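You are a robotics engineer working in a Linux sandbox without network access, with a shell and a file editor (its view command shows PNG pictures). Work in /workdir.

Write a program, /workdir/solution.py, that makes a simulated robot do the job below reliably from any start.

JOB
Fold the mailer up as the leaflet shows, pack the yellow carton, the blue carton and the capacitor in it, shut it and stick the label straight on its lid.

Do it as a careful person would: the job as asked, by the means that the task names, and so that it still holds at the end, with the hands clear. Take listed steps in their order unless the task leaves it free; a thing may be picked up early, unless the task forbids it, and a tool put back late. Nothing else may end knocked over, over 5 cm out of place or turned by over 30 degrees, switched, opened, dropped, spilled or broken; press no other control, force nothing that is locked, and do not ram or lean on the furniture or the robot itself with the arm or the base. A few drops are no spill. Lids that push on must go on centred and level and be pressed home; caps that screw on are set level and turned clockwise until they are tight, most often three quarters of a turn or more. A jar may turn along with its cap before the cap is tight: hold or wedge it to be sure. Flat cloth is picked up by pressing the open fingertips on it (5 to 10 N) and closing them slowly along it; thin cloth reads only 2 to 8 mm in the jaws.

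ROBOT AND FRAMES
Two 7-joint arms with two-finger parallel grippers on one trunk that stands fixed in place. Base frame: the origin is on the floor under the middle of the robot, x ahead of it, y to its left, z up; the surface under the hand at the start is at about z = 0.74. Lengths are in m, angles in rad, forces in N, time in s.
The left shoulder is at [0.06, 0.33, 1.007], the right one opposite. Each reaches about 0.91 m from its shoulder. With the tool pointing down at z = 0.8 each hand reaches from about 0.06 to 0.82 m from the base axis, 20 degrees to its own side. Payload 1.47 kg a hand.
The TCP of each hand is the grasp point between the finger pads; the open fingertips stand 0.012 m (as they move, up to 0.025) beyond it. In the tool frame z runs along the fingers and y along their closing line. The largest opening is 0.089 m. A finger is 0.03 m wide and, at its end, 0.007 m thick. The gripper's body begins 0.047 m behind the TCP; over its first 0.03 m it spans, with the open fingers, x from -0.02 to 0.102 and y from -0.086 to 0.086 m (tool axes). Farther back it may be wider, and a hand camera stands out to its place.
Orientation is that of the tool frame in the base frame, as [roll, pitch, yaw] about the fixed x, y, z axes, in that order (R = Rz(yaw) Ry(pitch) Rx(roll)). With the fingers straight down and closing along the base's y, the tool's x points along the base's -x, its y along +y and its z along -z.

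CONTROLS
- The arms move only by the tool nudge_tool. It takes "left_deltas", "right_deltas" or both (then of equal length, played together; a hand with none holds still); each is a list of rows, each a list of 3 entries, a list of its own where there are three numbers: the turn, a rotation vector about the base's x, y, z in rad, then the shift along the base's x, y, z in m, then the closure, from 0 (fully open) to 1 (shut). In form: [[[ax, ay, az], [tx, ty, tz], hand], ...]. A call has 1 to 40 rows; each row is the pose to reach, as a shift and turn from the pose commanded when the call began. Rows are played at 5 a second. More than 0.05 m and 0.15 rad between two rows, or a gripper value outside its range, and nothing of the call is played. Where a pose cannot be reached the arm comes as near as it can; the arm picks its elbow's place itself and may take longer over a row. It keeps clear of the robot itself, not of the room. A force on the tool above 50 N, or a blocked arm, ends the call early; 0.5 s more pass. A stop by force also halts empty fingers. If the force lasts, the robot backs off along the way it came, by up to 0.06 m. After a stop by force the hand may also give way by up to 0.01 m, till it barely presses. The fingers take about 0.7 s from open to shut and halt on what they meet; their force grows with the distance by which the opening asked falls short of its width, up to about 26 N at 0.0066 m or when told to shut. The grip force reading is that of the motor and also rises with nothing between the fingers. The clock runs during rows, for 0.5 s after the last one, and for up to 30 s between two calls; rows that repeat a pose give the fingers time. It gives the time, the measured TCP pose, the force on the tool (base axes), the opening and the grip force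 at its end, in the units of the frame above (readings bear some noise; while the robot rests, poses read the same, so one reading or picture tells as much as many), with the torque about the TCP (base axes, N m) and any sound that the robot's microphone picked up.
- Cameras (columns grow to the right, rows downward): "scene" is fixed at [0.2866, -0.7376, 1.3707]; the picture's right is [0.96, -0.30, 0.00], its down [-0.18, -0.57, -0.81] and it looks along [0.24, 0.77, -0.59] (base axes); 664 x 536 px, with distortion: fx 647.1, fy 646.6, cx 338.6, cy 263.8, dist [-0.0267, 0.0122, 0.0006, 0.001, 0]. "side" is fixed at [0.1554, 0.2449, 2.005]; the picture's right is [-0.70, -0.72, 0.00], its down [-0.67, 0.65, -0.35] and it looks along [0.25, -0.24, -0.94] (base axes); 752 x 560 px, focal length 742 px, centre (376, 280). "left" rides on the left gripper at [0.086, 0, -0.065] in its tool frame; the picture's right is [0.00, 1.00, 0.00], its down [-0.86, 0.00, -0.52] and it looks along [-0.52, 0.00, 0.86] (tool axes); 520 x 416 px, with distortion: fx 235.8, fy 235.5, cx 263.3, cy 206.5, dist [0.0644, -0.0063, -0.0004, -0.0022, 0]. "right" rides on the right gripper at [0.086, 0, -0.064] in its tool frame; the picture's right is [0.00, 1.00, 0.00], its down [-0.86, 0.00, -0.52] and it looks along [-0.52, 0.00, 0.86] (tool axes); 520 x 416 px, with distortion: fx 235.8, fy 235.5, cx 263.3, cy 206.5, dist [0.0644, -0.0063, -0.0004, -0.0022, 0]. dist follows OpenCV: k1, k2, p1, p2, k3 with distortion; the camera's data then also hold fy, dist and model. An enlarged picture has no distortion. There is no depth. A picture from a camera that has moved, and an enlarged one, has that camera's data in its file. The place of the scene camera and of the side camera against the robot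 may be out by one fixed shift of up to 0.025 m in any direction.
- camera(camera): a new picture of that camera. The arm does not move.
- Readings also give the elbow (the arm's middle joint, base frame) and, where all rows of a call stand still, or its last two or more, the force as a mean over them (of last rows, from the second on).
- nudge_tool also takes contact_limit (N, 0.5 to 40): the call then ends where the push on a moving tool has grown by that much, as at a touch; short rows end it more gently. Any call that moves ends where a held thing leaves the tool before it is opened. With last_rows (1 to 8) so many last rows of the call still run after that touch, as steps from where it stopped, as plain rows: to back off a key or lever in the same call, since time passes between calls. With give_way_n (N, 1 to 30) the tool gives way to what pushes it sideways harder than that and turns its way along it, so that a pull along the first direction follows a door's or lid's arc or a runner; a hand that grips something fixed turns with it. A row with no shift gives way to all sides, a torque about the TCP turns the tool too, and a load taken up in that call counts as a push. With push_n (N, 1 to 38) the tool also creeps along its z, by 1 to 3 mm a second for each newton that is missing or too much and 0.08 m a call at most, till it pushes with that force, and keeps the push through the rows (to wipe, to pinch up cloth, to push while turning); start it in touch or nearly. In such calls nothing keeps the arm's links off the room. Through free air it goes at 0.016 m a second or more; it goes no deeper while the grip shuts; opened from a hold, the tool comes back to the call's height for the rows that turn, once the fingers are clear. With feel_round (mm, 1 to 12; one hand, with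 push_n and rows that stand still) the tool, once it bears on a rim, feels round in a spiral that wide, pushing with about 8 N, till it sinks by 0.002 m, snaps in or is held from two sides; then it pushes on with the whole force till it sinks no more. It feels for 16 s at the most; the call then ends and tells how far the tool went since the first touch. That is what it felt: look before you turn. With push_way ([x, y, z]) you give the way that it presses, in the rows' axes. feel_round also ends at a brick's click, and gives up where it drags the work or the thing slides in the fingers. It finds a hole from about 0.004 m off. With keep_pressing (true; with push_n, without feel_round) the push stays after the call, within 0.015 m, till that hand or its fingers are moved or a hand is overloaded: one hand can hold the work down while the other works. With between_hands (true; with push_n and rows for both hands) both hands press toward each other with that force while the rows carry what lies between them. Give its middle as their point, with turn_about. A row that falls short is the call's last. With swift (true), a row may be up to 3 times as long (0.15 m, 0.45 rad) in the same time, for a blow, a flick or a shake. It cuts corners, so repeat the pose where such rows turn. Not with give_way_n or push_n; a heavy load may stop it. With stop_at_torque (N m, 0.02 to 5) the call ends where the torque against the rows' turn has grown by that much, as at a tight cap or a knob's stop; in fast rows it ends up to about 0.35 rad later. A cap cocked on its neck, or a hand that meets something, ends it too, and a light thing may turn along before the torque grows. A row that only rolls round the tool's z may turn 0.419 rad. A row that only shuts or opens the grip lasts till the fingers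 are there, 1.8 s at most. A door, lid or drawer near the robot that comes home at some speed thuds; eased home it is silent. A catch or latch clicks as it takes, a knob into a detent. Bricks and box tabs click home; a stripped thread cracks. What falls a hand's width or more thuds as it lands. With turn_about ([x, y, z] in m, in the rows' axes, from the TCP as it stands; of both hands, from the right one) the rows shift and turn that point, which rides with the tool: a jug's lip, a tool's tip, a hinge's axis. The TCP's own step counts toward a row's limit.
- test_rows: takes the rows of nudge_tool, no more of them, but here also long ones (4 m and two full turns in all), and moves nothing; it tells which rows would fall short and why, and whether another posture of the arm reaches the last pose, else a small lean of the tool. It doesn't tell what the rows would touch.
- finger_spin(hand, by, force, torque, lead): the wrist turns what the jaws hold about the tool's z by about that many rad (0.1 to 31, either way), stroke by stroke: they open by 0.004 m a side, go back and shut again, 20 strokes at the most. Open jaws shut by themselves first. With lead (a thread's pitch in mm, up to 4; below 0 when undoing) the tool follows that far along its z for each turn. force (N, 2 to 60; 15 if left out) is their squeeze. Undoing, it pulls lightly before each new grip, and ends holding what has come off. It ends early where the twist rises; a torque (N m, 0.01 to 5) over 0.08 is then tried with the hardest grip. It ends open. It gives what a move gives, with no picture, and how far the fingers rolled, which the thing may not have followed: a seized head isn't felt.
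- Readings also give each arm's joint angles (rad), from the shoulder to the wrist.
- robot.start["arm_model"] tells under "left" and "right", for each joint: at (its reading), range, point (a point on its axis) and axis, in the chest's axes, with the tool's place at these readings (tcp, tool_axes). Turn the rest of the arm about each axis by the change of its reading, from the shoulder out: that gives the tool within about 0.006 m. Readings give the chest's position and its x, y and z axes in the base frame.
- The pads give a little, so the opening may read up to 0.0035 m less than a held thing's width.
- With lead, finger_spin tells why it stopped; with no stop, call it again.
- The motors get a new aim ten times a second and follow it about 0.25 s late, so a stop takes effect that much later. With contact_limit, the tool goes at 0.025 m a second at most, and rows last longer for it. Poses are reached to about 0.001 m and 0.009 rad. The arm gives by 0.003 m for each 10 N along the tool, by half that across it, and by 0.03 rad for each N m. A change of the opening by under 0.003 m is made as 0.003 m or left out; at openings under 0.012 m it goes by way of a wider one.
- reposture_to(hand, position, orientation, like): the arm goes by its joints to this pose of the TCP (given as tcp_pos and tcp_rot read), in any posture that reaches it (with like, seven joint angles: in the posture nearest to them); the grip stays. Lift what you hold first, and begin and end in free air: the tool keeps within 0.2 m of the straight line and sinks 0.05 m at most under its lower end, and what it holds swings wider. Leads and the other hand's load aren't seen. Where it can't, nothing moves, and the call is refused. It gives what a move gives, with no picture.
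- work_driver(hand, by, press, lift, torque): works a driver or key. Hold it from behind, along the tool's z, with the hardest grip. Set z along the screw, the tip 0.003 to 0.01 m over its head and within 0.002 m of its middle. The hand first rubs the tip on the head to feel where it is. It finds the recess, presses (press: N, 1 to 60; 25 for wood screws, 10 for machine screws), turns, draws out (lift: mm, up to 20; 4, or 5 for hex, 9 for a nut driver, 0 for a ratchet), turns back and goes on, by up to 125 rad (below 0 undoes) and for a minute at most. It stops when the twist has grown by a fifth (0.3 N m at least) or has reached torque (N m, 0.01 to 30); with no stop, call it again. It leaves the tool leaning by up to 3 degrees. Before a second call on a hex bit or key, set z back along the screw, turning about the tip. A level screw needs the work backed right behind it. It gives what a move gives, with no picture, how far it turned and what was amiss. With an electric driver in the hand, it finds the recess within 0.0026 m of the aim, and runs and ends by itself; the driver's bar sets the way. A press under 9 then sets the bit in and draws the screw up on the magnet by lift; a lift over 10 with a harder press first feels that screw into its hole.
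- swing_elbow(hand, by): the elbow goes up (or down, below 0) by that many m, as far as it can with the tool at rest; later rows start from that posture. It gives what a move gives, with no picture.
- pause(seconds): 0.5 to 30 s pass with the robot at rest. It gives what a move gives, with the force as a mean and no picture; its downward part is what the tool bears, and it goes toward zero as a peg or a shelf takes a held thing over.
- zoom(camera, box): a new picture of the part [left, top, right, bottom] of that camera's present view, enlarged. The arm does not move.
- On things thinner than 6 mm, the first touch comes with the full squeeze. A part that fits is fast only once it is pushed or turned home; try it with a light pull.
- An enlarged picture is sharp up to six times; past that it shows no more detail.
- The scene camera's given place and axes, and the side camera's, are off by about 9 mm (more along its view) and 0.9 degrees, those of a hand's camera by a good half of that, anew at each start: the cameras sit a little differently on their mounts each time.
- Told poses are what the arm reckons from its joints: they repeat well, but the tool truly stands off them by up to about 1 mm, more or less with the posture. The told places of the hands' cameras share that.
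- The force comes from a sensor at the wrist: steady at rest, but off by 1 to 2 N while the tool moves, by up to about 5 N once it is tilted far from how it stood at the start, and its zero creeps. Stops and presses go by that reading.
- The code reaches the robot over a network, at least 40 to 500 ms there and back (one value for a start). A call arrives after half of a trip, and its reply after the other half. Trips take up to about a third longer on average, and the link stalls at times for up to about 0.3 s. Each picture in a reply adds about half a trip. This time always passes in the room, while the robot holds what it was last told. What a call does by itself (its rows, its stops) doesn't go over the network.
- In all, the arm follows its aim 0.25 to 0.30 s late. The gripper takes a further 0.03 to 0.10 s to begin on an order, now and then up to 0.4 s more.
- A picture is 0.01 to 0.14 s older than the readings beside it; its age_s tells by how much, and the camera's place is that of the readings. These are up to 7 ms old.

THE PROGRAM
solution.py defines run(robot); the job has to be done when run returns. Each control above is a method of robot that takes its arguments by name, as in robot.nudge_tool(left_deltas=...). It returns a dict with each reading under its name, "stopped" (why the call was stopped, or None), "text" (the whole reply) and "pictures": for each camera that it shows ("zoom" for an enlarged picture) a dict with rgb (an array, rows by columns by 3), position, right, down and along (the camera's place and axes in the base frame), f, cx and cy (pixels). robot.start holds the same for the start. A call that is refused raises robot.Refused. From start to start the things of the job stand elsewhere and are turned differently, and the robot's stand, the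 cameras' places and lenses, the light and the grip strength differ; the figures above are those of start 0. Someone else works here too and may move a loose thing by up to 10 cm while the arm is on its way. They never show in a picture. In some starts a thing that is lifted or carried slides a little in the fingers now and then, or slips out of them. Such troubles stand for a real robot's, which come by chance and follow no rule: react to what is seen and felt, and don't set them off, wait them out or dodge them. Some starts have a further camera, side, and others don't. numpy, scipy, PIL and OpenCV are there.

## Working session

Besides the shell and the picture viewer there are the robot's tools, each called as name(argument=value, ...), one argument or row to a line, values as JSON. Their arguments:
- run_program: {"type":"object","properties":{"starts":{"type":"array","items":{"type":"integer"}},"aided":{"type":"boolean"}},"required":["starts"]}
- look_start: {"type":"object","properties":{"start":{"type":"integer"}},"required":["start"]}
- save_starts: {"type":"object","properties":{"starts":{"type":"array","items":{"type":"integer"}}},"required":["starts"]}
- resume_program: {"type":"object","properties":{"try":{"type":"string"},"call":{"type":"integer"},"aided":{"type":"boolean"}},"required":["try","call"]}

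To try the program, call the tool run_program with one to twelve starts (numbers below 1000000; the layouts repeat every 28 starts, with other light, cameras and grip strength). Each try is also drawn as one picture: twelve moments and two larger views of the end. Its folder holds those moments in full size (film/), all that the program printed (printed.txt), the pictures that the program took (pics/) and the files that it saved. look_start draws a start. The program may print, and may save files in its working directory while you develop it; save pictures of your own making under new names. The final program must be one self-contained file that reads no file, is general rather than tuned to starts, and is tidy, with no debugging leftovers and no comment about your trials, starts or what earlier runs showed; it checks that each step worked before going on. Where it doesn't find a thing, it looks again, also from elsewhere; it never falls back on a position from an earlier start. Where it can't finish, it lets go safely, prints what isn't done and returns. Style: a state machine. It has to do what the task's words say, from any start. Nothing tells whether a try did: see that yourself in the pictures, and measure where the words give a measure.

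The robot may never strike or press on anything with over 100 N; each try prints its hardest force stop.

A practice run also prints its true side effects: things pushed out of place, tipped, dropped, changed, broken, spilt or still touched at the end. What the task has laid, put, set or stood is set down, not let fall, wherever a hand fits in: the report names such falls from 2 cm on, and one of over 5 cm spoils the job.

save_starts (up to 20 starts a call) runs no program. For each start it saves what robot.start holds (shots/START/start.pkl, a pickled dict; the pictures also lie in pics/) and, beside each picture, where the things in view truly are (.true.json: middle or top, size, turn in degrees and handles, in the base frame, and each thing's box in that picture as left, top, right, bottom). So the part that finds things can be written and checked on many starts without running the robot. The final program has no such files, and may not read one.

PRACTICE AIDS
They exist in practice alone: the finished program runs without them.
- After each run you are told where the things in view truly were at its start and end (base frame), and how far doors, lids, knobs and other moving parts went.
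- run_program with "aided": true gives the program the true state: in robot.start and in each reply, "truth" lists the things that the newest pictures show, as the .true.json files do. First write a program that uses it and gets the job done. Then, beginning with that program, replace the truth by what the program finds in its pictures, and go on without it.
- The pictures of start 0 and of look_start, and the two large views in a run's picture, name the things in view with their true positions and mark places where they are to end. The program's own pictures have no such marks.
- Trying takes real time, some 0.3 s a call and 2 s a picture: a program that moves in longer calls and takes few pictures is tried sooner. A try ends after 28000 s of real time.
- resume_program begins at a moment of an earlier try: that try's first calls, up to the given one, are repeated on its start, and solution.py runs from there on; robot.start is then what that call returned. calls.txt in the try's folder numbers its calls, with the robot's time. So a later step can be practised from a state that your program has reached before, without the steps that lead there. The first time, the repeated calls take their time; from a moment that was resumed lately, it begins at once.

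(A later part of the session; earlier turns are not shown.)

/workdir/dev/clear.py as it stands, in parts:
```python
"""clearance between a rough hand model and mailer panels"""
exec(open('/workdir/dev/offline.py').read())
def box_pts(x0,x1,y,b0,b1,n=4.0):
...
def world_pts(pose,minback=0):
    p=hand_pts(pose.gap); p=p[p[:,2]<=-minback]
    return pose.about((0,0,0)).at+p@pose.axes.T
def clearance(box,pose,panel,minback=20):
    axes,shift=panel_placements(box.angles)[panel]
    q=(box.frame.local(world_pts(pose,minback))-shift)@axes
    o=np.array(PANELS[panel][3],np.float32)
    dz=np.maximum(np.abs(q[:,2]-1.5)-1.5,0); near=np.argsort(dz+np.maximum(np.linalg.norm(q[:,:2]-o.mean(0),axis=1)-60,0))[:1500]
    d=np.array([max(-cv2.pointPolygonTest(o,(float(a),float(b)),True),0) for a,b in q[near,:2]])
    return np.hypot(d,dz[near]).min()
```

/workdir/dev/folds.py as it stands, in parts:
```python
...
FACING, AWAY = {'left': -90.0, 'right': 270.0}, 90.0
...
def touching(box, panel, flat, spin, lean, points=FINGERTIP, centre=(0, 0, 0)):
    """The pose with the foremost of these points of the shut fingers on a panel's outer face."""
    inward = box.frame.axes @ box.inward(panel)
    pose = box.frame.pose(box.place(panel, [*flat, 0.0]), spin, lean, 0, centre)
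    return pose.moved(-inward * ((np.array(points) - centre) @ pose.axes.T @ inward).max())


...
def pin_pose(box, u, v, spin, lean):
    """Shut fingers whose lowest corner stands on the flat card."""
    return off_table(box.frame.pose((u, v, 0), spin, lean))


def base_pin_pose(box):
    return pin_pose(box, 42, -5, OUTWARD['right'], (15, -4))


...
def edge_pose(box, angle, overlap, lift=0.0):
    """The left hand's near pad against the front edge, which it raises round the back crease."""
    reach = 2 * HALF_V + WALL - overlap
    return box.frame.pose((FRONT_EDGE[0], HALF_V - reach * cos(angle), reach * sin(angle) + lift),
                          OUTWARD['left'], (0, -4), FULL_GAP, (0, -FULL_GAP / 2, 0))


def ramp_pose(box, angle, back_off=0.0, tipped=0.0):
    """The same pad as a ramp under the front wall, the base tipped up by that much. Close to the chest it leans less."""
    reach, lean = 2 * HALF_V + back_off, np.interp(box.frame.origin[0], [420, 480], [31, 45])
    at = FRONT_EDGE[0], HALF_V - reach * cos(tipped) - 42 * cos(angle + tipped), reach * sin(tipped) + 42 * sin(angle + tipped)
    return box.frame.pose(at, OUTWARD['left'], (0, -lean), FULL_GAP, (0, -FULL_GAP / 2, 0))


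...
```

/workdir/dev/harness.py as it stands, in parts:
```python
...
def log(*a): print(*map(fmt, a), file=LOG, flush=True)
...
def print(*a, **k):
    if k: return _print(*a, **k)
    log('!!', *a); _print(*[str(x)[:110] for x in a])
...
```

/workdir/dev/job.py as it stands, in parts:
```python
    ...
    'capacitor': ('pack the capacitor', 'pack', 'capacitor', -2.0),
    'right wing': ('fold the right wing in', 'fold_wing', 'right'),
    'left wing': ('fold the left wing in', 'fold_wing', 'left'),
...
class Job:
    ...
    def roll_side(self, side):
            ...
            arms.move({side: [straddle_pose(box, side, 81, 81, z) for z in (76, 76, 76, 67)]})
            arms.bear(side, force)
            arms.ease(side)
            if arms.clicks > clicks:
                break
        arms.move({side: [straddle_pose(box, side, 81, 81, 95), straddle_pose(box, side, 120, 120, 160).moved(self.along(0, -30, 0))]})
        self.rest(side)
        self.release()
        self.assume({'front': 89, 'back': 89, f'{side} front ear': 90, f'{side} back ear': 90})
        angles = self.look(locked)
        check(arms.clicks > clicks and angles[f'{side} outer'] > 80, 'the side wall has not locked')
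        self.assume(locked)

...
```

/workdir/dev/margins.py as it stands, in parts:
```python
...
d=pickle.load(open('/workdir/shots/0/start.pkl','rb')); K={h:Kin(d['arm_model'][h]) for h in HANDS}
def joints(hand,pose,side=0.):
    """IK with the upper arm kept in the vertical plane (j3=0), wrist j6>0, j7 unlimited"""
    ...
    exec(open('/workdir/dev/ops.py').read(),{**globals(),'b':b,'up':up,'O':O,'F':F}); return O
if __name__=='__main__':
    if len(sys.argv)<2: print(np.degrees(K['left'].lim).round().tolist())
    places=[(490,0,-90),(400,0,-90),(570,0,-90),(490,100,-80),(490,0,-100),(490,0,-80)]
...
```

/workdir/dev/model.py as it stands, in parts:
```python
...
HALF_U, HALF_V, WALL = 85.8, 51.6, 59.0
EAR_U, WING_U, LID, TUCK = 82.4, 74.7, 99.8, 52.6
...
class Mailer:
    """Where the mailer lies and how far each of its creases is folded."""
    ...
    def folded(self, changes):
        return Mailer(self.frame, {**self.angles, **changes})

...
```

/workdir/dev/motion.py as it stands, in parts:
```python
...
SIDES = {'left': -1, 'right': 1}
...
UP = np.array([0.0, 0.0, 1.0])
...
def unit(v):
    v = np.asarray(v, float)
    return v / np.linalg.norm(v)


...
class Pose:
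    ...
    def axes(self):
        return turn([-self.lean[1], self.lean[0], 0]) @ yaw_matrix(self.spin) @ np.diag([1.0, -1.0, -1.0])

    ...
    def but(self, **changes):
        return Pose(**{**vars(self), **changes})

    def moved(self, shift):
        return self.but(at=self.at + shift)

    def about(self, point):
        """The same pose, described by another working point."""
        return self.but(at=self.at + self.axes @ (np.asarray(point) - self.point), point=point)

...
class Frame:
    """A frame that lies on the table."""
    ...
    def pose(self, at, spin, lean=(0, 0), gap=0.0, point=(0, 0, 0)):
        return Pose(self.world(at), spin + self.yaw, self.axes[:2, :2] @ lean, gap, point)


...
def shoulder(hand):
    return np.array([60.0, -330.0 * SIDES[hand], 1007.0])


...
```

View /workdir/v/m.png

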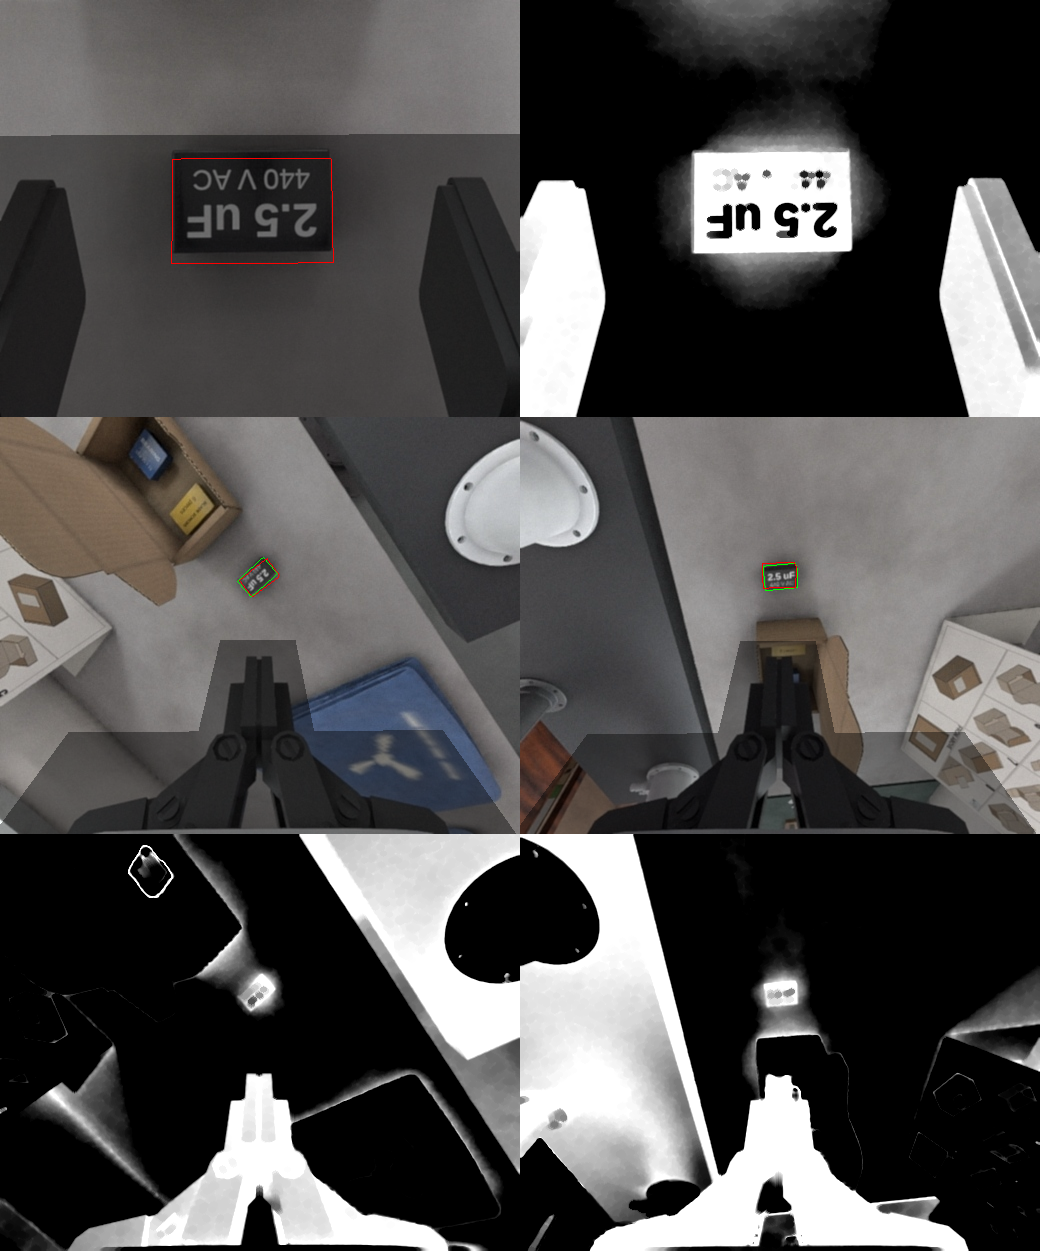

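```bash
cd /workdir && cat > /tmp/k1.py <<'E'
exec(open('/workdir/dev/margins.py').read().split("if __name__=='__main__':\n    if len")[0])
import glob
k=K['left']
for j4 in (0,20,30,40,60,140,145,150,155,159,163,168):
    p,R,P,A=k.fk(np.radians([0,0,0,j4,0,50,0])); print(j4,(1000*np.linalg.norm(P[5]-P[1])).round(),end='; ')
print(); print((1000*P).round())
def span(hand,tip,pointing):
    wrist = tip - 271 * pointing - shoulder(hand)
    along = (wrist * pointing).sum(-1)
    across = np.sqrt(np.maximum((wrist ** 2).sum(-1) - along ** 2, 0))
    return np.hypot(along, across - 76)
rows=[]
for f in glob.glob('/workdir/runs/07[01]*/log.txt')+glob.glob('/workdir/runs/067*/log.txt'):
    for l in open(f,errors='ignore'):
        if not l.startswith(('  .','  *')): continue
        for h,q in re.findall(r' ([lr]) \[[^]]*\] \[[^]]*\] g\S+ J\[([^]]*)\]',l):
            q=np.array(q.split(','),float); h={'l':'left','r':'right'}[h]
            body="robot's body" in l and h+' hand' in l
            if q[3]>=152 or body:
                p,R,P,A=K[h].fk(np.radians(q)); rows.append((body,int(q[3]),int(span(h,1000*p+25*R[:,2],R[:,2])),f.split('/')[3],l.split()[3],h[0],tuple(q.astype(int).tolist())))
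seen=set()
for r in sorted(rows):
    key=r[:2]+r[3:6]
    if key not in seen: seen.add(key); print(*r)
E
python3 /tmp/k1.py | cut -c1-150
```

```text
0 636.0; 20 649.0; 30 648.0; 40 642.0; 60 615.0; 140 342.0; 145 318.0; 150 293.0; 155 268.0; 159 248.0; 163 227.0; 168 201.0; 
[[  60.  330. 1007.]
 [  60.  330. 1007.]
 [  60.  330. 1300.]
 [ 112.  330. 1300.]
 [ 259.  330.  981.]
 [ 259.  330.  981.]
 [ 260.  330.  858.]]
False 152 242 071_start21 raise_side r (27, 1, 27, 152, 77, 15, 68)
False 152 246 070_start21 lift_by_friction l (-34, -58, 96, 152, 78, 56, 97)
False 152 248 071_start14 shut_lid l (-83, -16, 119, 152, 64, -13, 70)
False 152 249 071_start21 fold_front l (132, -60, -63, 152, -71, 71, -65)
False 152 255 070_start21 view_from l (-31, -76, 35, 152, 53, 90, 85)
False 152 256 071_start21 view_from l (-28, -75, 35, 152, 53, 88, 88)
False 152 262 071_start21 swing_flap r (29, 2, 27, 152, 52, 11, 94)
False 152 262 071_start21 view_from r (29, 3, 27, 152, 52, 11, 94)
False 152 263 071_start21 bear r (29, 2, 27, 152, 51, 11, 95)
False 152 263 071_start21 ease r (29, 3, 27, 152, 51, 11, 94)
False 152 263 071_start21 rest r (29, 3, 27, 152, 51, 11, 94)
False 152 263 071_start21 roll_side r (29, 3, 27, 152, 51, 11, 94)
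False 152 265 071_start21 back_out r (29, 3, 26, 152, 48, 12, 97)
False 152 265 071_start21 hold_wall r (29, 2, 26, 152, 48, 12, 97)
False 152 267 071_start1 shut_lid r (110, -10, -81, 152, -46, 8, -105)
False 152 267 071_start6 fetch l (55, -29, -61, 152, -44, 56, -50)
False 152 268 070_start1 shut_lid r (111, -10, -82, 152, -44, 8, -106)
False 152 269 067_start1 shut_lid r (112, -10, -84, 152, -42, 7, -109)
False 152 272 070_start21 rise l (70, -47, -16, 152, -33, 67, -107)
False 152 272 070_start4 swing_flap r (79, -47, -72, 152, -36, 44, -138)
False 152 272 071_start6 swing_flap l (111, -33, -106, 152, -38, 19, -138)
False 152 274 067_start13 lift_by_friction l (-27, 11, 63, 152, -33, 23, 155)
False 152 276 071_start15 lift_by_friction l (120, 43, -58, 152, 27, -16, 135)
False 152 279 070_start21 put_down l (64, -10, -21, 152, -20, 32, -116)
False 152 280 070_start13 fetch l (-16, -5, 22, 152, 15, 39, 40)
False 152 280 071_start13 fetch l (-17, -5, 22, 152, 15, 40, 40)
False 152 280 071_start21 put_down l (62, -2, -19, 152, -19, 24, -118)
False 152 280 071_start21 rest l (0, -64, 10, 152, 9, 92, 28)
False 152 281 067_start21 back_out l (-17, -11, 50, 152, 14, 41, 84)
False 152 281 070_start21 rest l (9, -63, 5, 152, 5, 91, 105)
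False 152 282 067_start13 back_out l (-33, -7, 74, 152, 9, 28, 123)
False 152 282 071_start21 fetch l (-3, 1, 8, 152, 4, 36, 12)
False 152 282 071_start6 fold_front l (82, 11, -35, 152, -7, 2, -118)
False 152 283 070_start4 raise_side r (94, -33, -108, 152, -2, 18, -100)
False 152 283 071_start14 bear l (67, 9, -54, 152, 0, 3, -158)
False 152 283 071_start14 rest l (66, 9, -54, 152, -1, 3, -157)
False 152 283 071_start14 swing_flap l (66, 9, -54, 152, 0, 3, -158)
False 152 283 071_start14 view_from l (66, 9, -53, 152, -1, 2, -157)
False 152 283 071_start15 raise_side r (83, -30, -88, 152, 1, 22, -90)
False 153 239 071_start15 stick_label r (35, -21, 36, 153, -82, 50, 42)
False 153 242 070_start21 lift_by_friction l (-31, -59, 94, 153, 77, 57, 99)
False 153 245 070_start21 fold_front l (130, -58, -62, 153, -70, 70, -64)
False 153 253 070_start21 view_from l (-27, -74, 34, 153, 51, 86, 88)
False 153 254 071_start21 view_from l (-22, -72, 34, 153, 50, 82, 91)
False 153 257 070_start1 back_out r (92, -25, -62, 153, -53, 23, -101)
False 153 257 071_start1 back_out r (92, -26, -62, 153, -54, 23, -101)
False 153 257 071_start21 swing_flap r (29, 2, 27, 153, 52, 11, 94)
False 153 258 067_start1 back_out r (92, -25, -63, 153, -52, 22, -104)
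False 153 259 071_start21 bear r (59, 5, -25, 153, 50, 20, -15)
False 153 259 071_start21 fold_back r (59, 5, -25, 153, 50, 20, -15)
False 153 259 071_start21 fold_front r (59, 5, -25, 153, 50, 20, -14)
False 153 259 071_start21 rest r (59, 5, -25, 153, 50, 20, -14)
False 153 259 071_start21 view_from r (59, 5, -25, 153, 50, 20, -15)
False 153 260 067_start3 back_out r (88, -27, -66, 153, -49, 22, -114)
False 153 263 071_start21 ease r (60, 4, -25, 153, 44, 21, -9)
False 153 263 071_start21 pin r (60, 4, -26, 153, 45, 21, -10)
False 153 263 071_start6 fetch l (63, -18, -73, 153, -44, 42, -51)
False 153 264 070_start21 back_out r (28, -7, 24, 153, 42, 22, 100)
False 153 273 067_start13 lift_by_friction l (-16, 8, 53, 153, -25, 21, 149)
False 153 273 071_start15 bear r (89, 6, -45, 153, 24, -1, -153)
False 153 273 071_start15 fold_tuck r (86, 6, -42, 153, 24, -1, -153)
False 153 273 071_start15 rest r (88, 6, -44, 153, 25, -1, -153)
False 153 273 071_start15 shut_lid r (84, 6, -40, 153, 25, -1, -154)
False 153 273 071_start15 view_from r (86, 6, -42, 153, 24, -1, -153)
False 153 274 070_start21 put_down l (63, -3, -20, 153, -20, 24, -116)
False 153 275 070_start12 put_down l (26, -7, -26, 153, -15, 42, -31)
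False 153 275 071_start15 pin r (98, 5, -56, 153, 17, 1, -147)
False 153 276 067_start13 fetch l (-17, 1, 22, 153, 14, 33, 41)
False 153 276 067_start21 fetch l (-4, -16, 9, 153, 9, 52, 21)
False 153 276 070_start13 fetch l (-16, 1, 22, 153, 14, 32, 41)
False 153 276 071_start13 fetch l (-16, 1, 22, 153, 13, 32, 41)
False 153 277 067_start21 drag l (-29, 2, 50, 153, -2, 31, 93)
False 153 277 067_start21 drag r (-68, -4, 104, 153, 8, 32, 84)
False 153 277 070_start21 drag r (-32, 2, 61, 153, -4, 46, 90)
False 153 277 071_start21 drag r (-34, 2, 63, 153, -4, 47, 90)
False 154 224 067_start3 stick_label r (58, -10, -5, 154, -113, 49, 54)
False 154 245 071_start21 view_from l (-37, -76, 32, 154, 52, 91, 77)
False 154 259 071_start21 back_out r (27, -8, 25, 154, 43, 22, 102)
False 154 267 071_start21 roll_side l (81, -15, -45, 154, -26, 35, -121)
False 154 267 071_start8 swing_flap r (76, -39, -67, 154, -26, 38, -140)
False 154 270 070_start21 put_down l (63, 3, -21, 154, -20, 17, -115)
False 154 271 067_start21 fetch l (-4, -17, 9, 154, 9, 52, 21)
False 154 271 070_start12 fetch l (-27, -1, 27, 154, -11, 34, -34)
False 154 271 070_start12 put_down l (27, 0, -26, 154, -12, 34, -33)
False 154 271 070_start21 fetch l (-3, -17, 8, 154, 9, 52, 21)
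False 154 271 071_start21 fetch l (-3, -17, 8, 154, 9, 52, 21)
False 154 272 067_start21 back_out l (-4, -10, 9, 154, 8, 45, 21)
False 154 272 067_start21 drag l (-20, 1, 52, 154, 0, 31, 95)
False 154 272 071_start8 raise_side r (73, -27, -81, 154, 8, 25, -98)
False 155 214 071_start13 lift_by_friction l (-38, -50, 108, 155, 92, 16, 80)
False 155 227 067_start3 peel_label r (41, 3, -30, 155, -143, 48, 77)
False 155 230 071_start21 swing_flap l (111, -62, -94, 155, -79, 48, -98)
False 155 241 071_start21 fetch l (70, -47, -69, 155, -62, 53, -120)
False 155 243 067_start12 lift_by_friction l (-76, -38, 129, 155, 52, -19, 116)
False 155 243 070_start21 view_from l (-33, -74, 31, 155, 50, 87, 80)
False 155 244 071_start6 start_creases l (-29, -57, 91, 155, 57, 16, 113)
False 155 252 070_start4 swing_flap r (115, -32, -104, 155, -45, 16, -125)
False 155 252 071_start21 lift_by_friction l (-45, -22, 105, 155, 46, 26, 114)
False 155 257 071_start6 fetch l (81, -9, -92, 155, -38, 31, -54)
False 155 258 070_start21 swing_flap r (83, -58, -61, 155, -34, 41, -133)
False 155 259 071_start15 start_creases l (151, 42, -90, 155, 32, 3, 125)
False 155 261 070_start7 start_creases l (143, 42, -90, 155, 29, 3, 128)
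False 155 261 071_start21 ease l (81, -16, -47, 155, -28, 34, -121)
False 155 261 071_start21 roll_side l (80, -19, -46, 155, -29, 38, -120)
False 155 262 070_start21 roll_side l (77, -16, -42, 155, -26, 35, -119)
False 155 263 071_start21 back_out r (56, -8, -27, 155, 23, 26, 6)
False 155 267 067_start12 fold_front l (70, 10, -32, 155, 11, 0, -140)
False 155 267 067_start21 drag l (-20, 1, 52, 155, -1, 30, 95)
False 155 267 070_start13 rise l (26, -49, 26, 155, -4, 50, 141)
False 155 267 071_start21 rise l (42, -55, -41, 155, 5, 60, -77)
False 155 268 071_start8 peel_label r (-4, 26, 10, 155, 2, -68, -95)
False 156 215 071_start11 fold_front l (109, -28, -100, 156, -86, 19, -91)
False 156 225 071_start21 fetch l (85, -37, -93, 156, -78, 37, -109)
False 156 240 071_start18 lift_by_friction l (-88, -32, 137, 156, 48, -27, 111)
False 156 244 067_start21 view_from l (-20, -67, 26, 156, 43, 77, 87)
False 156 247 071_start21 lift_by_friction l (-35, -22, 97, 156, 45, 27, 117)
False 156 254 071_start21 roll_side l (71, -43, -34, 156, -31, 61, -119)
False 156 254 071_start8 pin r (101, -2, -71, 156, -32, 1, -111)
False 156 255 070_start21 roll_side l (68, -43, -32, 156, -29, 61, -119)
False 156 256 070_start21 view_from l (12, -58, 14, 156, 24, 63, 113)
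False 156 256 071_start21 bear l (81, -16, -48, 156, -28, 33, -121)
False 156 257 070_start2 shut_lid l (-61, -22, 92, 156, -25, -9, 149)
False 156 257 071_start21 view_from l (14, -58, 14, 156, 24, 62, 114)
False 156 258 067_start21 back_out r (-29, -18, 56, 156, 22, 43, 70)
False 156 259 071_start18 fold_front l (67, 9, -28, 156, 22, -1, -153)
False 156 260 070_start12 fold_front l (69, 9, -30, 156, 18, -1, -148)
False 156 261 070_start21 fetch l (-3, -8, 9, 156, 9, 41, 21)
False 156 262 071_start21 rise l (43, -56, -42, 156, 3, 60, -75)
False 157 216 071_start21 swing_flap l (109, -85, -93, 157, -106, 69, -89)
False 157 220 070_start21 swing_flap l (109, -59, -94, 157, -79, 45, -96)
False 157 224 070_start21 back_out r (85, -4, -41, 157, -67, 3, -73)
False 157 224 070_start21 bear r (85, -5, -41, 157, -67, 3, -74)
False 157 224 070_start21 fold_tuck r (85, -5, -41, 157, -67, 3, -73)
False 157 224 070_start21 view_from r (85, -5, -41, 157, -67, 3, -73)
False 157 225 071_start21 fetch l (76, -40, -81, 157, -71, 43, -114)
False 157 251 070_start21 bear l (77, -17, -44, 157, -28, 33, -120)
False 157 251 070_start21 ease l (77, -17, -44, 157, -28, 34, -120)
False 157 253 070_start21 view_from l (16, -58, 11, 157, 21, 62, 116)
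False 157 253 071_start8 swing_flap r (122, -23, -106, 157, -24, 10, -135)
False 157 255 070_start21 roll_side l (80, -6, -45, 157, -19, 24, -124)
False 157 255 071_start8 view_from r (96, 0, -63, 157, -19, -2, -121)
False 157 256 067_start21 fetch l (-4, -2, 10, 157, 9, 34, 21)
False 157 256 070_start21 fetch l (-3, -3, 9, 157, 9, 35, 21)
False 157 256 071_start21 roll_side l (85, -1, -49, 157, -12, 19, -131)
False 157 256 071_start8 bear r (100, 1, -67, 157, -16, -3, -123)
False 157 257 067_start21 drag l (-32, -3, 50, 157, 4, 30, 88)
False 158 209 070_start21 fold_front l (147, -52, -89, 158, -94, 58, -43)
False 158 209 071_start21 fold_front l (148, -55, -89, 158, -95, 60, -46)
False 158 217 071_start18 start_creases l (-40, -50, 91, 158, 70, 8, 93)
False 158 223 070_start21 ease r (86, -5, -41, 158, -62, 3, -78)
False 158 225 070_start21 pin r (87, -6, -42, 158, -60, 5, -80)
False 158 229 067_start12 start_creases l (-38, -51, 89, 158, 56, 11, 109)
False 158 233 070_start21 swing_flap r (90, -59, -80, 158, -52, 35, -130)
False 158 242 071_start15 shut_lid r (66, -4, -33, 158, -36, 2, -106)
False 158 247 067_start12 lift_by_friction l (-70, -42, 119, 158, 25, -17, 140)
False 158 249 071_start14 fold_front l (67, 7, -30, 158, 22, -2, -155)
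False 158 250 067_start21 drag l (-25, -13, 45, 158, 15, 37, 77)
False 158 250 071_start8 rest r (90, 1, -57, 158, -19, -2, -121)
False 158 251 067_start21 drag r (-37, -6, 64, 158, 9, 30, 80)
False 158 251 070_start2 fold_front l (84, 7, -35, 158, 12, -1, -144)
False 158 251 070_start21 roll_side l (81, -2, -46, 158, -15, 19, -128)
False 158 251 071_start21 roll_side l (84, -2, -50, 158, -15, 20, -130)
False 158 252 067_start21 fetch l (8, -3, -16, 158, 0, 35, 4)
False 158 253 071_start8 ease r (64, 3, -28, 158, -1, -4, -134)
False 158 253 071_start8 fold_tuck r (60, 4, -22, 158, 1, -6, -136)
False 158 253 071_start8 peel_label r (-4, 13, 11, 158, 2, -59, -93)
False 158 253 071_start8 shut_lid r (59, 4, -22, 158, 1, -6, -136)
False 158 253 071_start8 view_from r (60, 4, -22, 158, 1, -6, -136)
False 159 203 071_start13 back_out l (-28, -49, 100, 159, 82, 18, 90)
False 159 206 070_start21 swing_flap l (106, -86, -94, 159, -107, 69, -87)
False 159 207 071_start14 start_creases l (-39, -51, 90, 159, 76, 10, 87)
False 159 208 071_start14 peel_label r (5, 0, 21, 159, -141, 50, 76)
False 159 231 071_start21 back_out l (78, -46, -44, 159, -45, 58, -112)
False 159 241 070_start12 lift_by_friction l (106, 40, -59, 159, 27, -20, 135)
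False 159 244 070_start21 view_from l (15, -59, 5, 159, 17, 62, 112)
False 159 244 071_start21 view_from l (16, -58, 6, 159, 17, 61, 113)
False 159 245 067_start21 drag l (-23, -12, 43, 159, 13, 37, 74)
False 159 245 067_start21 drag r (-35, -8, 63, 159, 14, 31, 76)
False 159 245 070_start21 roll_side l (80, -3, -47, 159, -17, 19, -128)
False 159 246 070_start21 raise_side r (60, -46, -54, 159, -11, 41, -74)
False 159 248 071_start6 peel_label r (88, -54, -110, 159, -4, -33, -155)
False 160 180 070_start21 swing_flap l (81, -26, -62, 160, -100, 13, -65)
False 160 221 071_start8 shut_lid r (72, -9, -45, 160, -53, 4, -95)
False 160 222 071_start21 swing_flap r (86, -59, -78, 160, -53, 34, -127)
False 160 232 071_start15 back_out r (65, -18, -31, 160, -37, 14, -106)
False 160 239 067_start21 rise r (-20, -63, 26, 160, 16, 64, 56)
False 160 239 071_start18 view_from r (-18, -45, 37, 160, 19, 42, 57)
False 160 239 071_start21 rise r (-20, -63, 26, 160, 16, 64, 56)
False 161 218 071_start21 put_down l (80, -38, -52, 161, -50, 48, -110)
False 161 225 070_start21 swing_flap l (59, -78, -58, 161, -37, 59, -139)
False 161 226 070_start21 swing_flap r (86, -50, -64, 161, -38, 43, -128)
False 161 226 071_start14 lift_by_friction l (-83, -34, 129, 161, 34, -27, 125)
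False 161 230 067_start12 start_creases l (-36, -44, 84, 161, 30, 5, 129)
False 161 233 070_start2 lift_by_friction l (-62, -40, 120, 161, 22, -22, 138)
False 161 233 071_start21 raise_side l (40, -60, -57, 161, -20, 56, -79)
False 161 234 071_start14 view_from r (-18, -45, 37, 161, 19, 42, 56)
False 161 236 067_start2 lift_by_friction l (-60, -42, 116, 161, 12, -22, 148)
False 161 236 070_start13 rise l (31, -58, 30, 161, -10, 46, 150)
False 161 237 071_start6 peel_label r (63, -41, -79, 161, -1, -15, -140)
False 161 238 071_start8 peel_label r (-5, 34, 11, 161, 1, -83, -96)
False 162 198 071_start21 hold_wall l (-11, -17, 57, 162, 71, 28, 74)
False 162 202 071_start21 swing_flap l (66, -92, -79, 162, -64, 67, -132)
False 162 210 070_start21 back_out r (87, -21, -39, 162, -55, 17, -86)
False 162 218 070_start21 swing_flap r (130, -24, -100, 162, -43, 8, -116)
False 162 224 070_start12 start_creases l (144, 42, -97, 162, 32, 2, 125)
False 162 228 067_start21 back_out r (-19, -63, 27, 162, 17, 62, 56)
False 162 228 071_start21 back_out r (-19, -63, 27, 162, 17, 62, 56)
False 162 229 070_start12 rise r (0, -68, 29, 162, 16, 64, 59)
False 162 230 071_start21 raise_side r (56, -50, -52, 162, -14, 43, -70)
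False 163 190 070_start21 hold_wall l (-15, -22, 62, 163, 75, 31, 74)
False 163 191 071_start21 bear l (-9, -16, 55, 163, 73, 27, 71)
False 163 191 071_start21 ease l (-9, -16, 55, 163, 73, 27, 71)
False 163 191 071_start21 rest l (-9, -16, 55, 163, 73, 27, 71)
False 163 191 071_start21 roll_side l (-9, -16, 55, 163, 73, 27, 71)
False 163 192 071_start21 raise_side l (-10, -17, 57, 163, 72, 28, 72)
False 163 192 071_start21 view_from l (-11, -17, 57, 163, 72, 28, 73)
False 163 193 071_start21 back_out l (-9, -17, 55, 163, 71, 28, 74)
False 163 208 071_start8 back_out r (71, -26, -42, 163, -51, 19, -98)
False 163 215 071_start21 swing_flap r (83, -51, -61, 163, -38, 43, -125)
False 163 223 070_start21 raise_side l (35, -62, -55, 163, -20, 57, -78)
False 164 184 070_start21 bear l (-14, -22, 62, 164, 76, 31, 73)
False 164 184 070_start21 ease l (-13, -21, 60, 164, 76, 29, 72)
False 164 184 070_start21 raise_side l (-14, -22, 62, 164, 76, 31, 73)
False 164 184 070_start21 rest l (-13, -21, 60, 164, 76, 29, 72)
False 164 184 070_start21 roll_side l (-13, -21, 60, 164, 76, 29, 72)
False 164 184 070_start21 view_from l (-14, -22, 62, 164, 76, 31, 73)
False 164 186 070_start21 back_out l (-13, -22, 60, 164, 74, 31, 75)
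False 164 194 071_start21 back_out l (-7, -33, 47, 164, 63, 43, 79)
False 164 209 071_start21 swing_flap r (127, -22, -97, 164, -41, 6, -114)
False 164 214 067_start21 drag r (-27, -18, 63, 164, 30, 34, 66)
False 164 216 070_start2 start_creases l (-23, -40, 80, 164, 26, 0, 128)
False 164 217 070_start21 start_creases l (10, -49, 65, 164, 23, 35, 148)
False 164 218 070_start12 back_out r (1, -68, 31, 164, 18, 61, 59)
False 164 218 071_start21 start_creases l (11, -46, 63, 164, 19, 33, 149)
False 164 221 070_start21 raise_side r (73, -36, -74, 164, -11, 23, -83)
False 165 175 071_start21 raise_side l (-8, -20, 48, 165, 82, 34, 59)
False 165 183 070_start7 peel_label r (11, 0, 2, 165, -141, 56, 80)
False 165 188 070_start21 swing_flap l (62, -93, -79, 165, -63, 67, -132)
False 165 190 071_start21 swing_flap l (34, -10, 12, 165, 61, 16, 80)
False 165 191 071_start21 view_from l (34, -10, 12, 165, 60, 16, 80)
False 165 192 071_start21 bear l (34, -11, 12, 165, 59, 16, 82)
False 165 192 071_start21 hold_wall l (34, -11, 12, 165, 58, 17, 83)
False 165 193 071_start21 back_out l (33, -11, 12, 165, 57, 17, 83)
False 165 193 071_start21 ease l (33, -11, 12, 165, 57, 17, 83)
False 165 206 071_start11 start_creases l (95, -98, -103, 165, -150, 91, 175)
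False 165 214 067_start2 start_creases l (-22, -39, 78, 165, 18, 0, 133)
False 166 152 070_start7 peel_label r (6, -28, 0, 166, -129, 34, 56)
False 166 168 070_start21 raise_side l (-12, -24, 53, 166, 86, 36, 60)
False 166 182 070_start21 back_out l (-9, -37, 49, 166, 66, 45, 81)
False 166 184 070_start21 swing_flap l (32, -12, 14, 166, 62, 16, 81)
False 166 184 070_start21 view_from l (32, -12, 14, 166, 62, 16, 81)
False 166 185 070_start21 bear l (60, -15, -25, 166, -62, 21, -84)
False 166 186 070_start21 ease l (60, -15, -25, 166, -60, 22, -85)
False 166 186 070_start21 hold_wall l (60, -15, -25, 166, -61, 22, -85)
False 166 208 067_start21 view_from r (-20, -57, 30, 166, 19, 51, 56)
False 166 208 070_start21 view_from r (-20, -57, 30, 166, 19, 52, 56)
False 166 209 070_start21 lift_by_friction l (-19, -34, 96, 166, 16, 8, 161)
False 166 209 071_start21 lift_by_friction l (-21, -33, 96, 166, 15, 7, 158)
False 167 159 070_start7 peel_label r (9, -16, 0, 167, -136, 44, 69)
False 167 192 071_start21 back_out l (27, -25, 13, 167, 43, 29, 94)
False 167 200 071_start21 raise_side l (46, -49, -75, 167, -27, 38, -86)
False 167 202 071_start21 view_from r (-20, -57, 30, 167, 19, 51, 56)
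False 167 204 071_start21 raise_side r (67, -38, -70, 167, -14, 23, -79)
False 167 206 071_start6 peel_label r (67, -55, -94, 167, 10, -25, -168)
False 168 180 071_start21 swing_flap l (64, -80, -65, 168, -51, 68, -129)
False 168 184 070_start21 back_out l (64, -30, -22, 168, -49, 35, -94)
False 168 200 071_start21 fetch l (52, -42, -63, 168, 3, 34, -93)
False 169 173 071_start11 start_creases l (98, -102, -78, 169, -128, 102, 172)
False 169 190 070_start21 raise_side l (40, -50, -72, 169, -27, 38, -86)
False 169 190 071_start21 raise_side l (69, -37, -95, 169, -28, 16, -86)
False 169 191 067_start12 view_from r (0, -62, 35, 169, 21, 51, 59)
False 169 192 070_start12 view_from r (0, -62, 34, 169, 20, 50, 59)
False 170 171 070_start21 swing_flap l (59, -80, -63, 170, -49, 68, -129)
False 170 183 071_start11 start_creases l (92, -99, -107, 170, -154, 94, 175)
False 170 184 070_start21 raise_side l (57, -39, -93, 170, -29, 21, -92)
False 171 146 071_start21 swing_flap l (87, -64, -94, 171, -84, 45, -105)
False 171 184 070_start13 back_out l (8, -31, 51, 171, -12, 13, 160)
False 172 156 070_start12 peel_label r (51, -75, -38, 172, -58, 58, -45)
False 172 175 070_start21 raise_side l (64, -37, -93, 172, -27, 15, -87)
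False 173 125 070_start12 peel_label r (58, -47, -69, 173, -100, 32, -21)
False 173 136 070_start21 swing_flap l (85, -61, -93, 173, -84, 42, -103)
False 173 173 070_start13 back_out l (24, -48, 45, 173, -14, 24, 166)
False 175 126 070_start7 peel_label r (15, -16, 6, 175, -129, 52, 74)
False 177 125 070_start12 peel_label r (47, -69, -47, 177, -70, 48, -42)
False 178 106 070_start12 peel_label r (50, -54, -62, 178, -94, 35, -28)
False 180 109 070_start12 peel_label r (45, -68, -51, 180, -75, 46, -41)
True 159 204 071_start13 back_out l (-27, -49, 100, 159, 81, 18, 91)
True 159 204 071_start14 back_out l (-41, -91, 83, 159, 91, 53, 80)
True 159 204 071_start14 view_from l (-41, -91, 83, 159, 91, 53, 80)
True 159 205 071_start13 start_creases l (-27, -50, 99, 159, 80, 18, 91)
True 159 205 071_start13 view_from l (-27, -50, 99, 159, 80, 18, 91)
True 160 220 070_start13 lift_by_friction l (-26, -34, 88, 160, 55, 17, 103)
True 166 205 071_start21 lift_by_friction l (-8, -35, 87, 166, 28, 16, 149)
True 166 206 070_start21 lift_by_friction l (-7, -36, 88, 166, 25, 16, 154)
True 168 189 071_start11 back_out l (-72, -37, 91, 168, -35, -28, 163)
True 168 189 071_start11 lift_by_friction l (-73, -37, 91, 168, -35, -29, 163)
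True 168 199 070_start13 lift_by_friction l (-23, -27, 77, 168, -17, 0, 163)
True 168 200 070_start21 back_out l (-14, -60, 82, 168, 7, 4, 160)
True 168 200 070_start21 fold_tuck l (-14, -60, 82, 168, 7, 3, 160)
True 168 200 070_start21 view_from l (-14, -60, 82, 168, 7, 4, 160)
True 172 174 070_start13 start_creases l (6, -39, 53, 172, -28, 10, 175)
```

```bash
cd /workdir
cat >> dev/ops.py <<'E'
flip=lambda p:p.but(spin=p.spin-180,point=-p.point)
O['edge IN']='left',[flip(p) for p in O['edge'][1]]
O['ramp IN']='left',[flip(p) for p in O['ramp'][1]]
O['tuck IN']='left',[flip(p) for p in O['tuck'][1]]
O['vee IN']='left',[flip(p) for p in O['vee'][1]]
E
sed -i 's/places=\[(490,0,-90).*/places=[(490,0,-90),(412,70,-90),(348,60,-81),(568,70,-84),(516,210,-81),(464,-30,-96)]/' dev/margins.py && python3 dev/margins.py .
```

```text
                 (490, 0, -90)          (412, 70, -90)         (348, 60, -81)         (568, 70, -84)         (516, 210, -81)        (464, -30, -96)       
pin back           14 j6  35 j5  47       12 j6  27 j5  55       20 j6  28 j5  57        3 j6  49 j5  36       11 j6  51 j5  32       18 j6  30 j5  54    
pin base           95 j6  21 j5  30      108 j6  15 j5  29       97 j6  14 j5  37       99 j6  32 j5  22      113 j6  35 j5  17       97 j6  16 j5  34    
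pin panel          11 j6  28 j5  31        3 j6  21 j5  37       12 j6  22 j5  38        5 j6  39 j5  24        8 j6  38 j5  22       11 j6  24 j5  36    
edge              135 j6  26 j5   6      136 j6  18 j5   8      158 j6  17 j5  11      129 j6  28 j5   5      118 j6  19 j5   5      133 j6  25 j5   6    
ramp              232 j6 -40 j5 102      216 j6 -29 j5  91      222 j6  30 j5  72       72 j6 -41 j5  80       97 j6 -49 j5  51      228 j6 -35 j5 101    
lid L             122 j6  48 j5  61      135 j6  48 j5  64      145 j6  43 j5  78      117 j6  51 j5  58      127 j6  53 j5  54      121 j6  49 j5  60    
back               72 j6  47 j5  19       76 j6  45 j5  20       60 j6  41 j5  20       75 j6  51 j5  18       88 j6  50 j5  17       74 j6  48 j5  19    
front             126 j6   6 j5  34      116 j6   3 j5  64      108 j6   9 j5  48      138 j6   6 j5  22      164 j6  -4 j5  22      130 j6   5 j5  33    
rim               164 j6   1 j5  25      100 j6   2 j5  36      117 j6  -1 j5  22      171 j6  10 j5  24      141 j6  13 j5   2      132 j6  -1 j5   7    
hold front L       86 j6  23 j5  42       78 j6  21 j5  49       95 j6  11 j5  54       84 j6  27 j5  39       68 j6  29 j5  42       84 j6  24 j5  42    
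hold side L       108 j6  15 j5  44      103 j6  11 j5  54       85 j6  21 j5  50      118 j6  15 j5  39      127 j6   5 j5  44      111 j6  14 j5  43    
ears L            223 j6   7 j5  68      234 j6   4 j5  72      239 j6 -11 j5  92      219 j6  11 j5  61      231 j6  12 j5  57      223 j6   8 j5  66    
nudge lid L       119 j6  47 j5  59      128 j6  50 j5  59      127 j6  41 j5  67      117 j6  51 j5  55      126 j6  58 j5  53      119 j6  49 j5  58    
side L            141 j6  31 j5  59      150 j6  30 j5  56      151 j6  25 j5  65      146 j6  34 j5  54      157 j6  34 j5  47      143 j6  32 j5  57    
straddle L        145 j6  27 j5   7      147 j6  19 j5   8      128 j6  19 j5  13      150 j6  29 j5   5      163 j6  22 j5   4      147 j6  27 j5   6    
wing L            209 j6  -2 j5  62      238 j6  -3 j5  97      207 j6 -17 j5  81      209 j6   2 j5  58      235 j6   8 j5  79      210 j6  -1 j5  66    
hold front R       86 j6  23 j5  42       98 j6  16 j5  44       89 j6  17 j5  49       90 j6  32 j5  33      105 j6  32 j5  28       88 j6  19 j5  47    
hold side R       108 j6  15 j5  44       93 j6  21 j5  45       94 j6  17 j5  50      126 j6  20 j5  29      118 j6  29 j5  28       98 j6  17 j5  48    
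ears R            223 j6   7 j5  68      225 j6   0 j5  83      230 j6   0 j5  80      209 j6  17 j5  54      199 j6  20 j5  55      228 j6   2 j5  77    
nudge lid R       119 j6  47 j5  59      119 j6  37 j5  66      123 j6  42 j5  64      108 j6  54 j5  51      100 j6  49 j5  52      122 j6  43 j5  63    
side R            141 j6  31 j5  59      143 j6  23 j5  73      147 j6  26 j5  67      147 j6  39 j5  50      138 j6  33 j5  55      145 j6  27 j5  65    
straddle R        145 j6  27 j5   7      131 j6  26 j5   9      136 j6  23 j5   9      151 j6  38 j5   4      141 j6  45 j5   5      139 j6  24 j5   9    
wing R            209 j6  -2 j5  62      205 j6  -1 j5  74      211 j6 -10 j5  63      201 j6   6 j5  48      190 j6   7 j5  48      210 j6  -9 j5  62    
pack              150 j6  20 j5  14      158 j6  16 j5  19      134 j6  19 j5  25      156 j6  22 j5  12      177 j6  17 j5  14      153 j6  20 j5  14    
tuck              252 j6  27 j5 123      257 j6  25 j5 117      197 j6 -89 j5  89      253 j6  23 j5 130      261 j6  11 j5 142      253 j6  25 j5 125    
vee               200 j6  23 j5  77      205 j6  22 j5  82      211 j6  33 j5  64      195 j6  19 j5  78      205 j6  10 j5 100      199 j6  21 j5  79    
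edge IN            51 j6  26 j5   6       52 j6  18 j5   8       34 j6  17 j5  11       56 j6  28 j5   5       67 j6  19 j5   5       53 j6  25 j5   6    
ramp IN           119 j6 -40 j5 102      116 j6 -29 j5  91       42 j6  30 j5  72      121 j6 -41 j5  80       95 j6 -49 j5  51      127 j6 -35 j5 101    
tuck IN            72 j6  27 j5 123       77 j6  25 j5 117       82 j6 -89 j5  89       73 j6  23 j5 130       81 j6  11 j5 142       73 j6  25 j5 125    
vee IN             61 j6  23 j5  77       63 j6  22 j5  82       50 j6  33 j5  64       64 j6  19 j5  78       74 j6  10 j5 101       62 j6  21 j5  79    
```

```bash
cd /workdir && grep -ah '  reach' runs/07[01]*/log.txt | grep -av 'every row' | cut -c1-260 | shuf -n 4 --random-source=dev/job.py; grep -a -A3 test_rows runs/071_start14/calls.txt | head -8 | cut -c1-300; grep -ah 'repo' runs/071_start1/log.txt | cut -c1-120
```

```text
  reach 389 14 right hand would fall short: row 11, 12, 13, 14 (row 11: joint 1, 6 at its end (1 is at the shoulder); short by 0.09 m and 0.052 rad; another posture of the arm reaches the last pose)
  reach 409 14 right hand would fall short: row 2, 3, 4, 5, 6, 7, 8, 9, 10 (row 2: joint 4 at its end (1 is at the shoulder); short by 0.061 m and 0.279 rad; another posture of the arm reaches the last pose)
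  reach 410 14 right hand would fall short: row 2, 3 (row 2: joint 4 at its end (1 is at the shoulder); short by 0.041 m and 0.14 rad; another posture of the arm reaches the last pose)
  reach 408 14 right hand would fall short: row 2, 3, 4, 5, 6, 7, 8, 9, 10, 11 (row 2: joint 4 at its end (1 is at the shoulder); short by 0.079 m and 0.489 rad; another posture of the arm reaches the last pose)
385 916.2 s test_rows
386 919.7 s nudge_tool
387 921.3 s nudge_tool
388 924.5 s nudge_tool
--
391 930.1 s test_rows
392 934.3 s nudge_tool
393 938.0 s nudge_tool
  . repo 3 l 0 [43,-28,-22,122,-10,85,-155] [23,-25,-1,119,-0,86,-157] 1.8s
  . repo 4 r 0 [37,-7,4,108,1,79,-139] [30,-25,-6,119,-3,86,-155] 2.1s
  . repo 41 l 0 [146,26,-139,126,17,75,89] [11,-19,3,127,1,72,104] 4.0s
  . repo 61 l 1 [6,-19,8,127,3,72,103] [83,-36,-53,125,-29,80,-124] 5.3s
  . repo 80 r 1 [52,-23,-31,126,-12,74,-127] [84,-37,-54,125,-29,81,-124] 1.5s
  . repo 102 l 1 [72,-29,-46,125,-21,76,-118] [83,-37,-53,125,-29,80,-123] 1.1s
  . repo 179 l 1 [11,-19,4,126,1,72,104] [83,-36,-53,125,-29,80,-110] 5.2s
  . repo 196 l 0 [92,-45,-57,124,-36,85,-117] [16,-19,-1,126,-1,72,102] 5.1s
  . repo 231 l 1 [-43,-30,48,125,23,77,81] [84,-36,-54,125,-29,81,-124] 4.9s
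  . repo 238 r 1 [28,-19,-11,127,-4,72,109] [84,-37,-54,125,-30,81,-123] 5.4s
  . repo 251 r 1 [32,-20,-15,127,-5,72,110] [84,-37,-54,125,-29,81,-123] 5.4s
  . repo 258 l 1 [36,-20,-18,126,-6,73,111] [84,-37,-54,125,-30,81,-123] 5.4s
  . repo 275 l -1 [33,-20,-16,126,-5,73,110] [-53,-37,54,125,29,81,75] 2.6s
  . repo 303 r 0 [43,-21,-24,126,-9,73,75] [19,-19,-3,127,-1,72,-95] 4.2s
  . repo 320 r 0 [54,21,30,134,89,-77,-119] [9,-19,5,126,2,73,105] 5.5s
```

```bash
cd /workdir && cat > /tmp/c2.py <<'E'
exec(open('/workdir/dev/clear.py').read().replace("exec(open('/workdir/dev/offline.py').read())",""),globals()) if 0 else None
src=open('/workdir/dev/margins.py').read().split("if __name__=='__main__':\n    if len")[0]; exec(src)
exec(open('/workdir/dev/clear.py').read().replace("exec(open('/workdir/dev/offline.py').read())",""))
from scipy.spatial import cKDTree
F=Frame(490,0,-90)
def ear(box,side,angle,L,off,vl,ds):
    s,name=SIDES[side],side+' back ear'
    lean=s*np.interp(angle,*L),np.interp(angle,*vl)
    flat=s*(EAR_U+np.interp(angle,*off)),HALF_V+11
    return touching(box.folded({name:angle}),name,flat,FACING[side]-s*ds,lean)
A=(-27,0,15,30,45,60,75,90,105,120,148)
for B in (86,76):
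  box=Mailer(F,{'front':88,'back':B,'lid':1})
  for L,off,vl,ds in ((([45,100,150],[35,25,15]),([45,90],[40,34]),([20,100,150],[0,-12,-15]),0),(([50,100,150],[43,27,15]),([45,90],[41,34]),([0,60,150],[0,-12,-15]),0),(([50,100,150],[43,27,15]),([45,90],[41,34]),([0,60,150],[0,-12,-15]),12),(([50,100,150],[43,27,15]),([45,90],[41,34]),([0,60,150],[0,-12,-15]),25)):
    P=[ear(box,'right',a,L,off,vl,ds) for a in A]
    print(B,ds,'wing',*['%3.0f'%clearance(box,p,'right wing') for p in P],' lid',*['%3.0f'%clearance(box,p,'lid') for p in P[7:]], 'low %.1f'%min(world_pts(p)[:,2].min()-740 for p in P),'j7 %.0f'%max(abs(q[6]) for q in [joints('right',p) for p in P[::3]] if q is not None))
flip=lambda p:p.but(spin=p.spin-180,point=-p.point)
b=Mailer(F)
def arm_pts(pose,hand):
    tip=pose.about((0,0,0)).at; z=pose.axes[:,2]; w=tip-271*z; d=shoulder(hand)-w; d=unit(d-(d@z)*z)
    ball=np.random.RandomState(0).randn(300,3); ball=45*ball/np.linalg.norm(ball,axis=1)[:,None]
    return np.vstack([world_pts(pose)]+[tip-k*z+ball for k in (190,230,271)]+[w+76*d+ball])
for nm,hold,ps in (('edge',pin_pose(b,18,85,AWAY,(28,0)),[edge_pose(b,a,5) for a in (0,25,46)]+[ramp_pose(b,18,0,42),ramp_pose(b,12)]),('ramp',base_pin_pose(b),[ramp_pose(b,a) for a in (12,40,70)]+[ramp_pose(b,40,25).moved(UP*80)]),('ramp/up',base_pin_pose(b).moved(UP*45),[ramp_pose(b,12)])):
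    T=cKDTree(arm_pts(hold,'right'))
    print(nm,'OUT',*['%3.0f'%T.query(arm_pts(p,'left'))[0].min() for p in ps],' IN',*['%3.0f'%T.query(arm_pts(flip(p),'left'))[0].min() for p in ps])
E
python3 /tmp/c2.py
```

```text
86 0 wing   3   2   4   4   4  13  17   4   9  11  10  lid  31  33  28  12 low 6.4 j7 222
86 0 wing   6  13  15  14  17  25  29  11  11  12  10  lid  35  33  31  12 low 5.7 j7 239
86 12 wing  15  10  14  17  16  16  21  21   8  10   8  lid  29  26  26  14 low 3.7 j7 227
86 25 wing  23  15  11  16  19  14  11  15  16   8   7  lid  26  19  16  13 low 1.8 j7 214
76 0 wing   0   2   3   5  19  30  24  24  28  29  28  lid  37  37  37  31 low 0.6 j7 220
76 0 wing   5  13  14  19  30  40  37  30  30  30  28  lid  39  37  37  31 low -0.1 j7 237
76 12 wing   2  12  16  18  24  31  36  32  27  29  28  lid  40  35  34  30 low -2.2 j7 226
76 25 wing  10   9  15  20  22  23  27  30  30  26  26  lid  37  33  31  28 low -4.0 j7 213
edge OUT  60  53  41  71  91  IN  60  53  41  71  91
ramp OUT  36  31  31  45  IN  36  28  13  45
ramp/up OUT  47  IN  40
```

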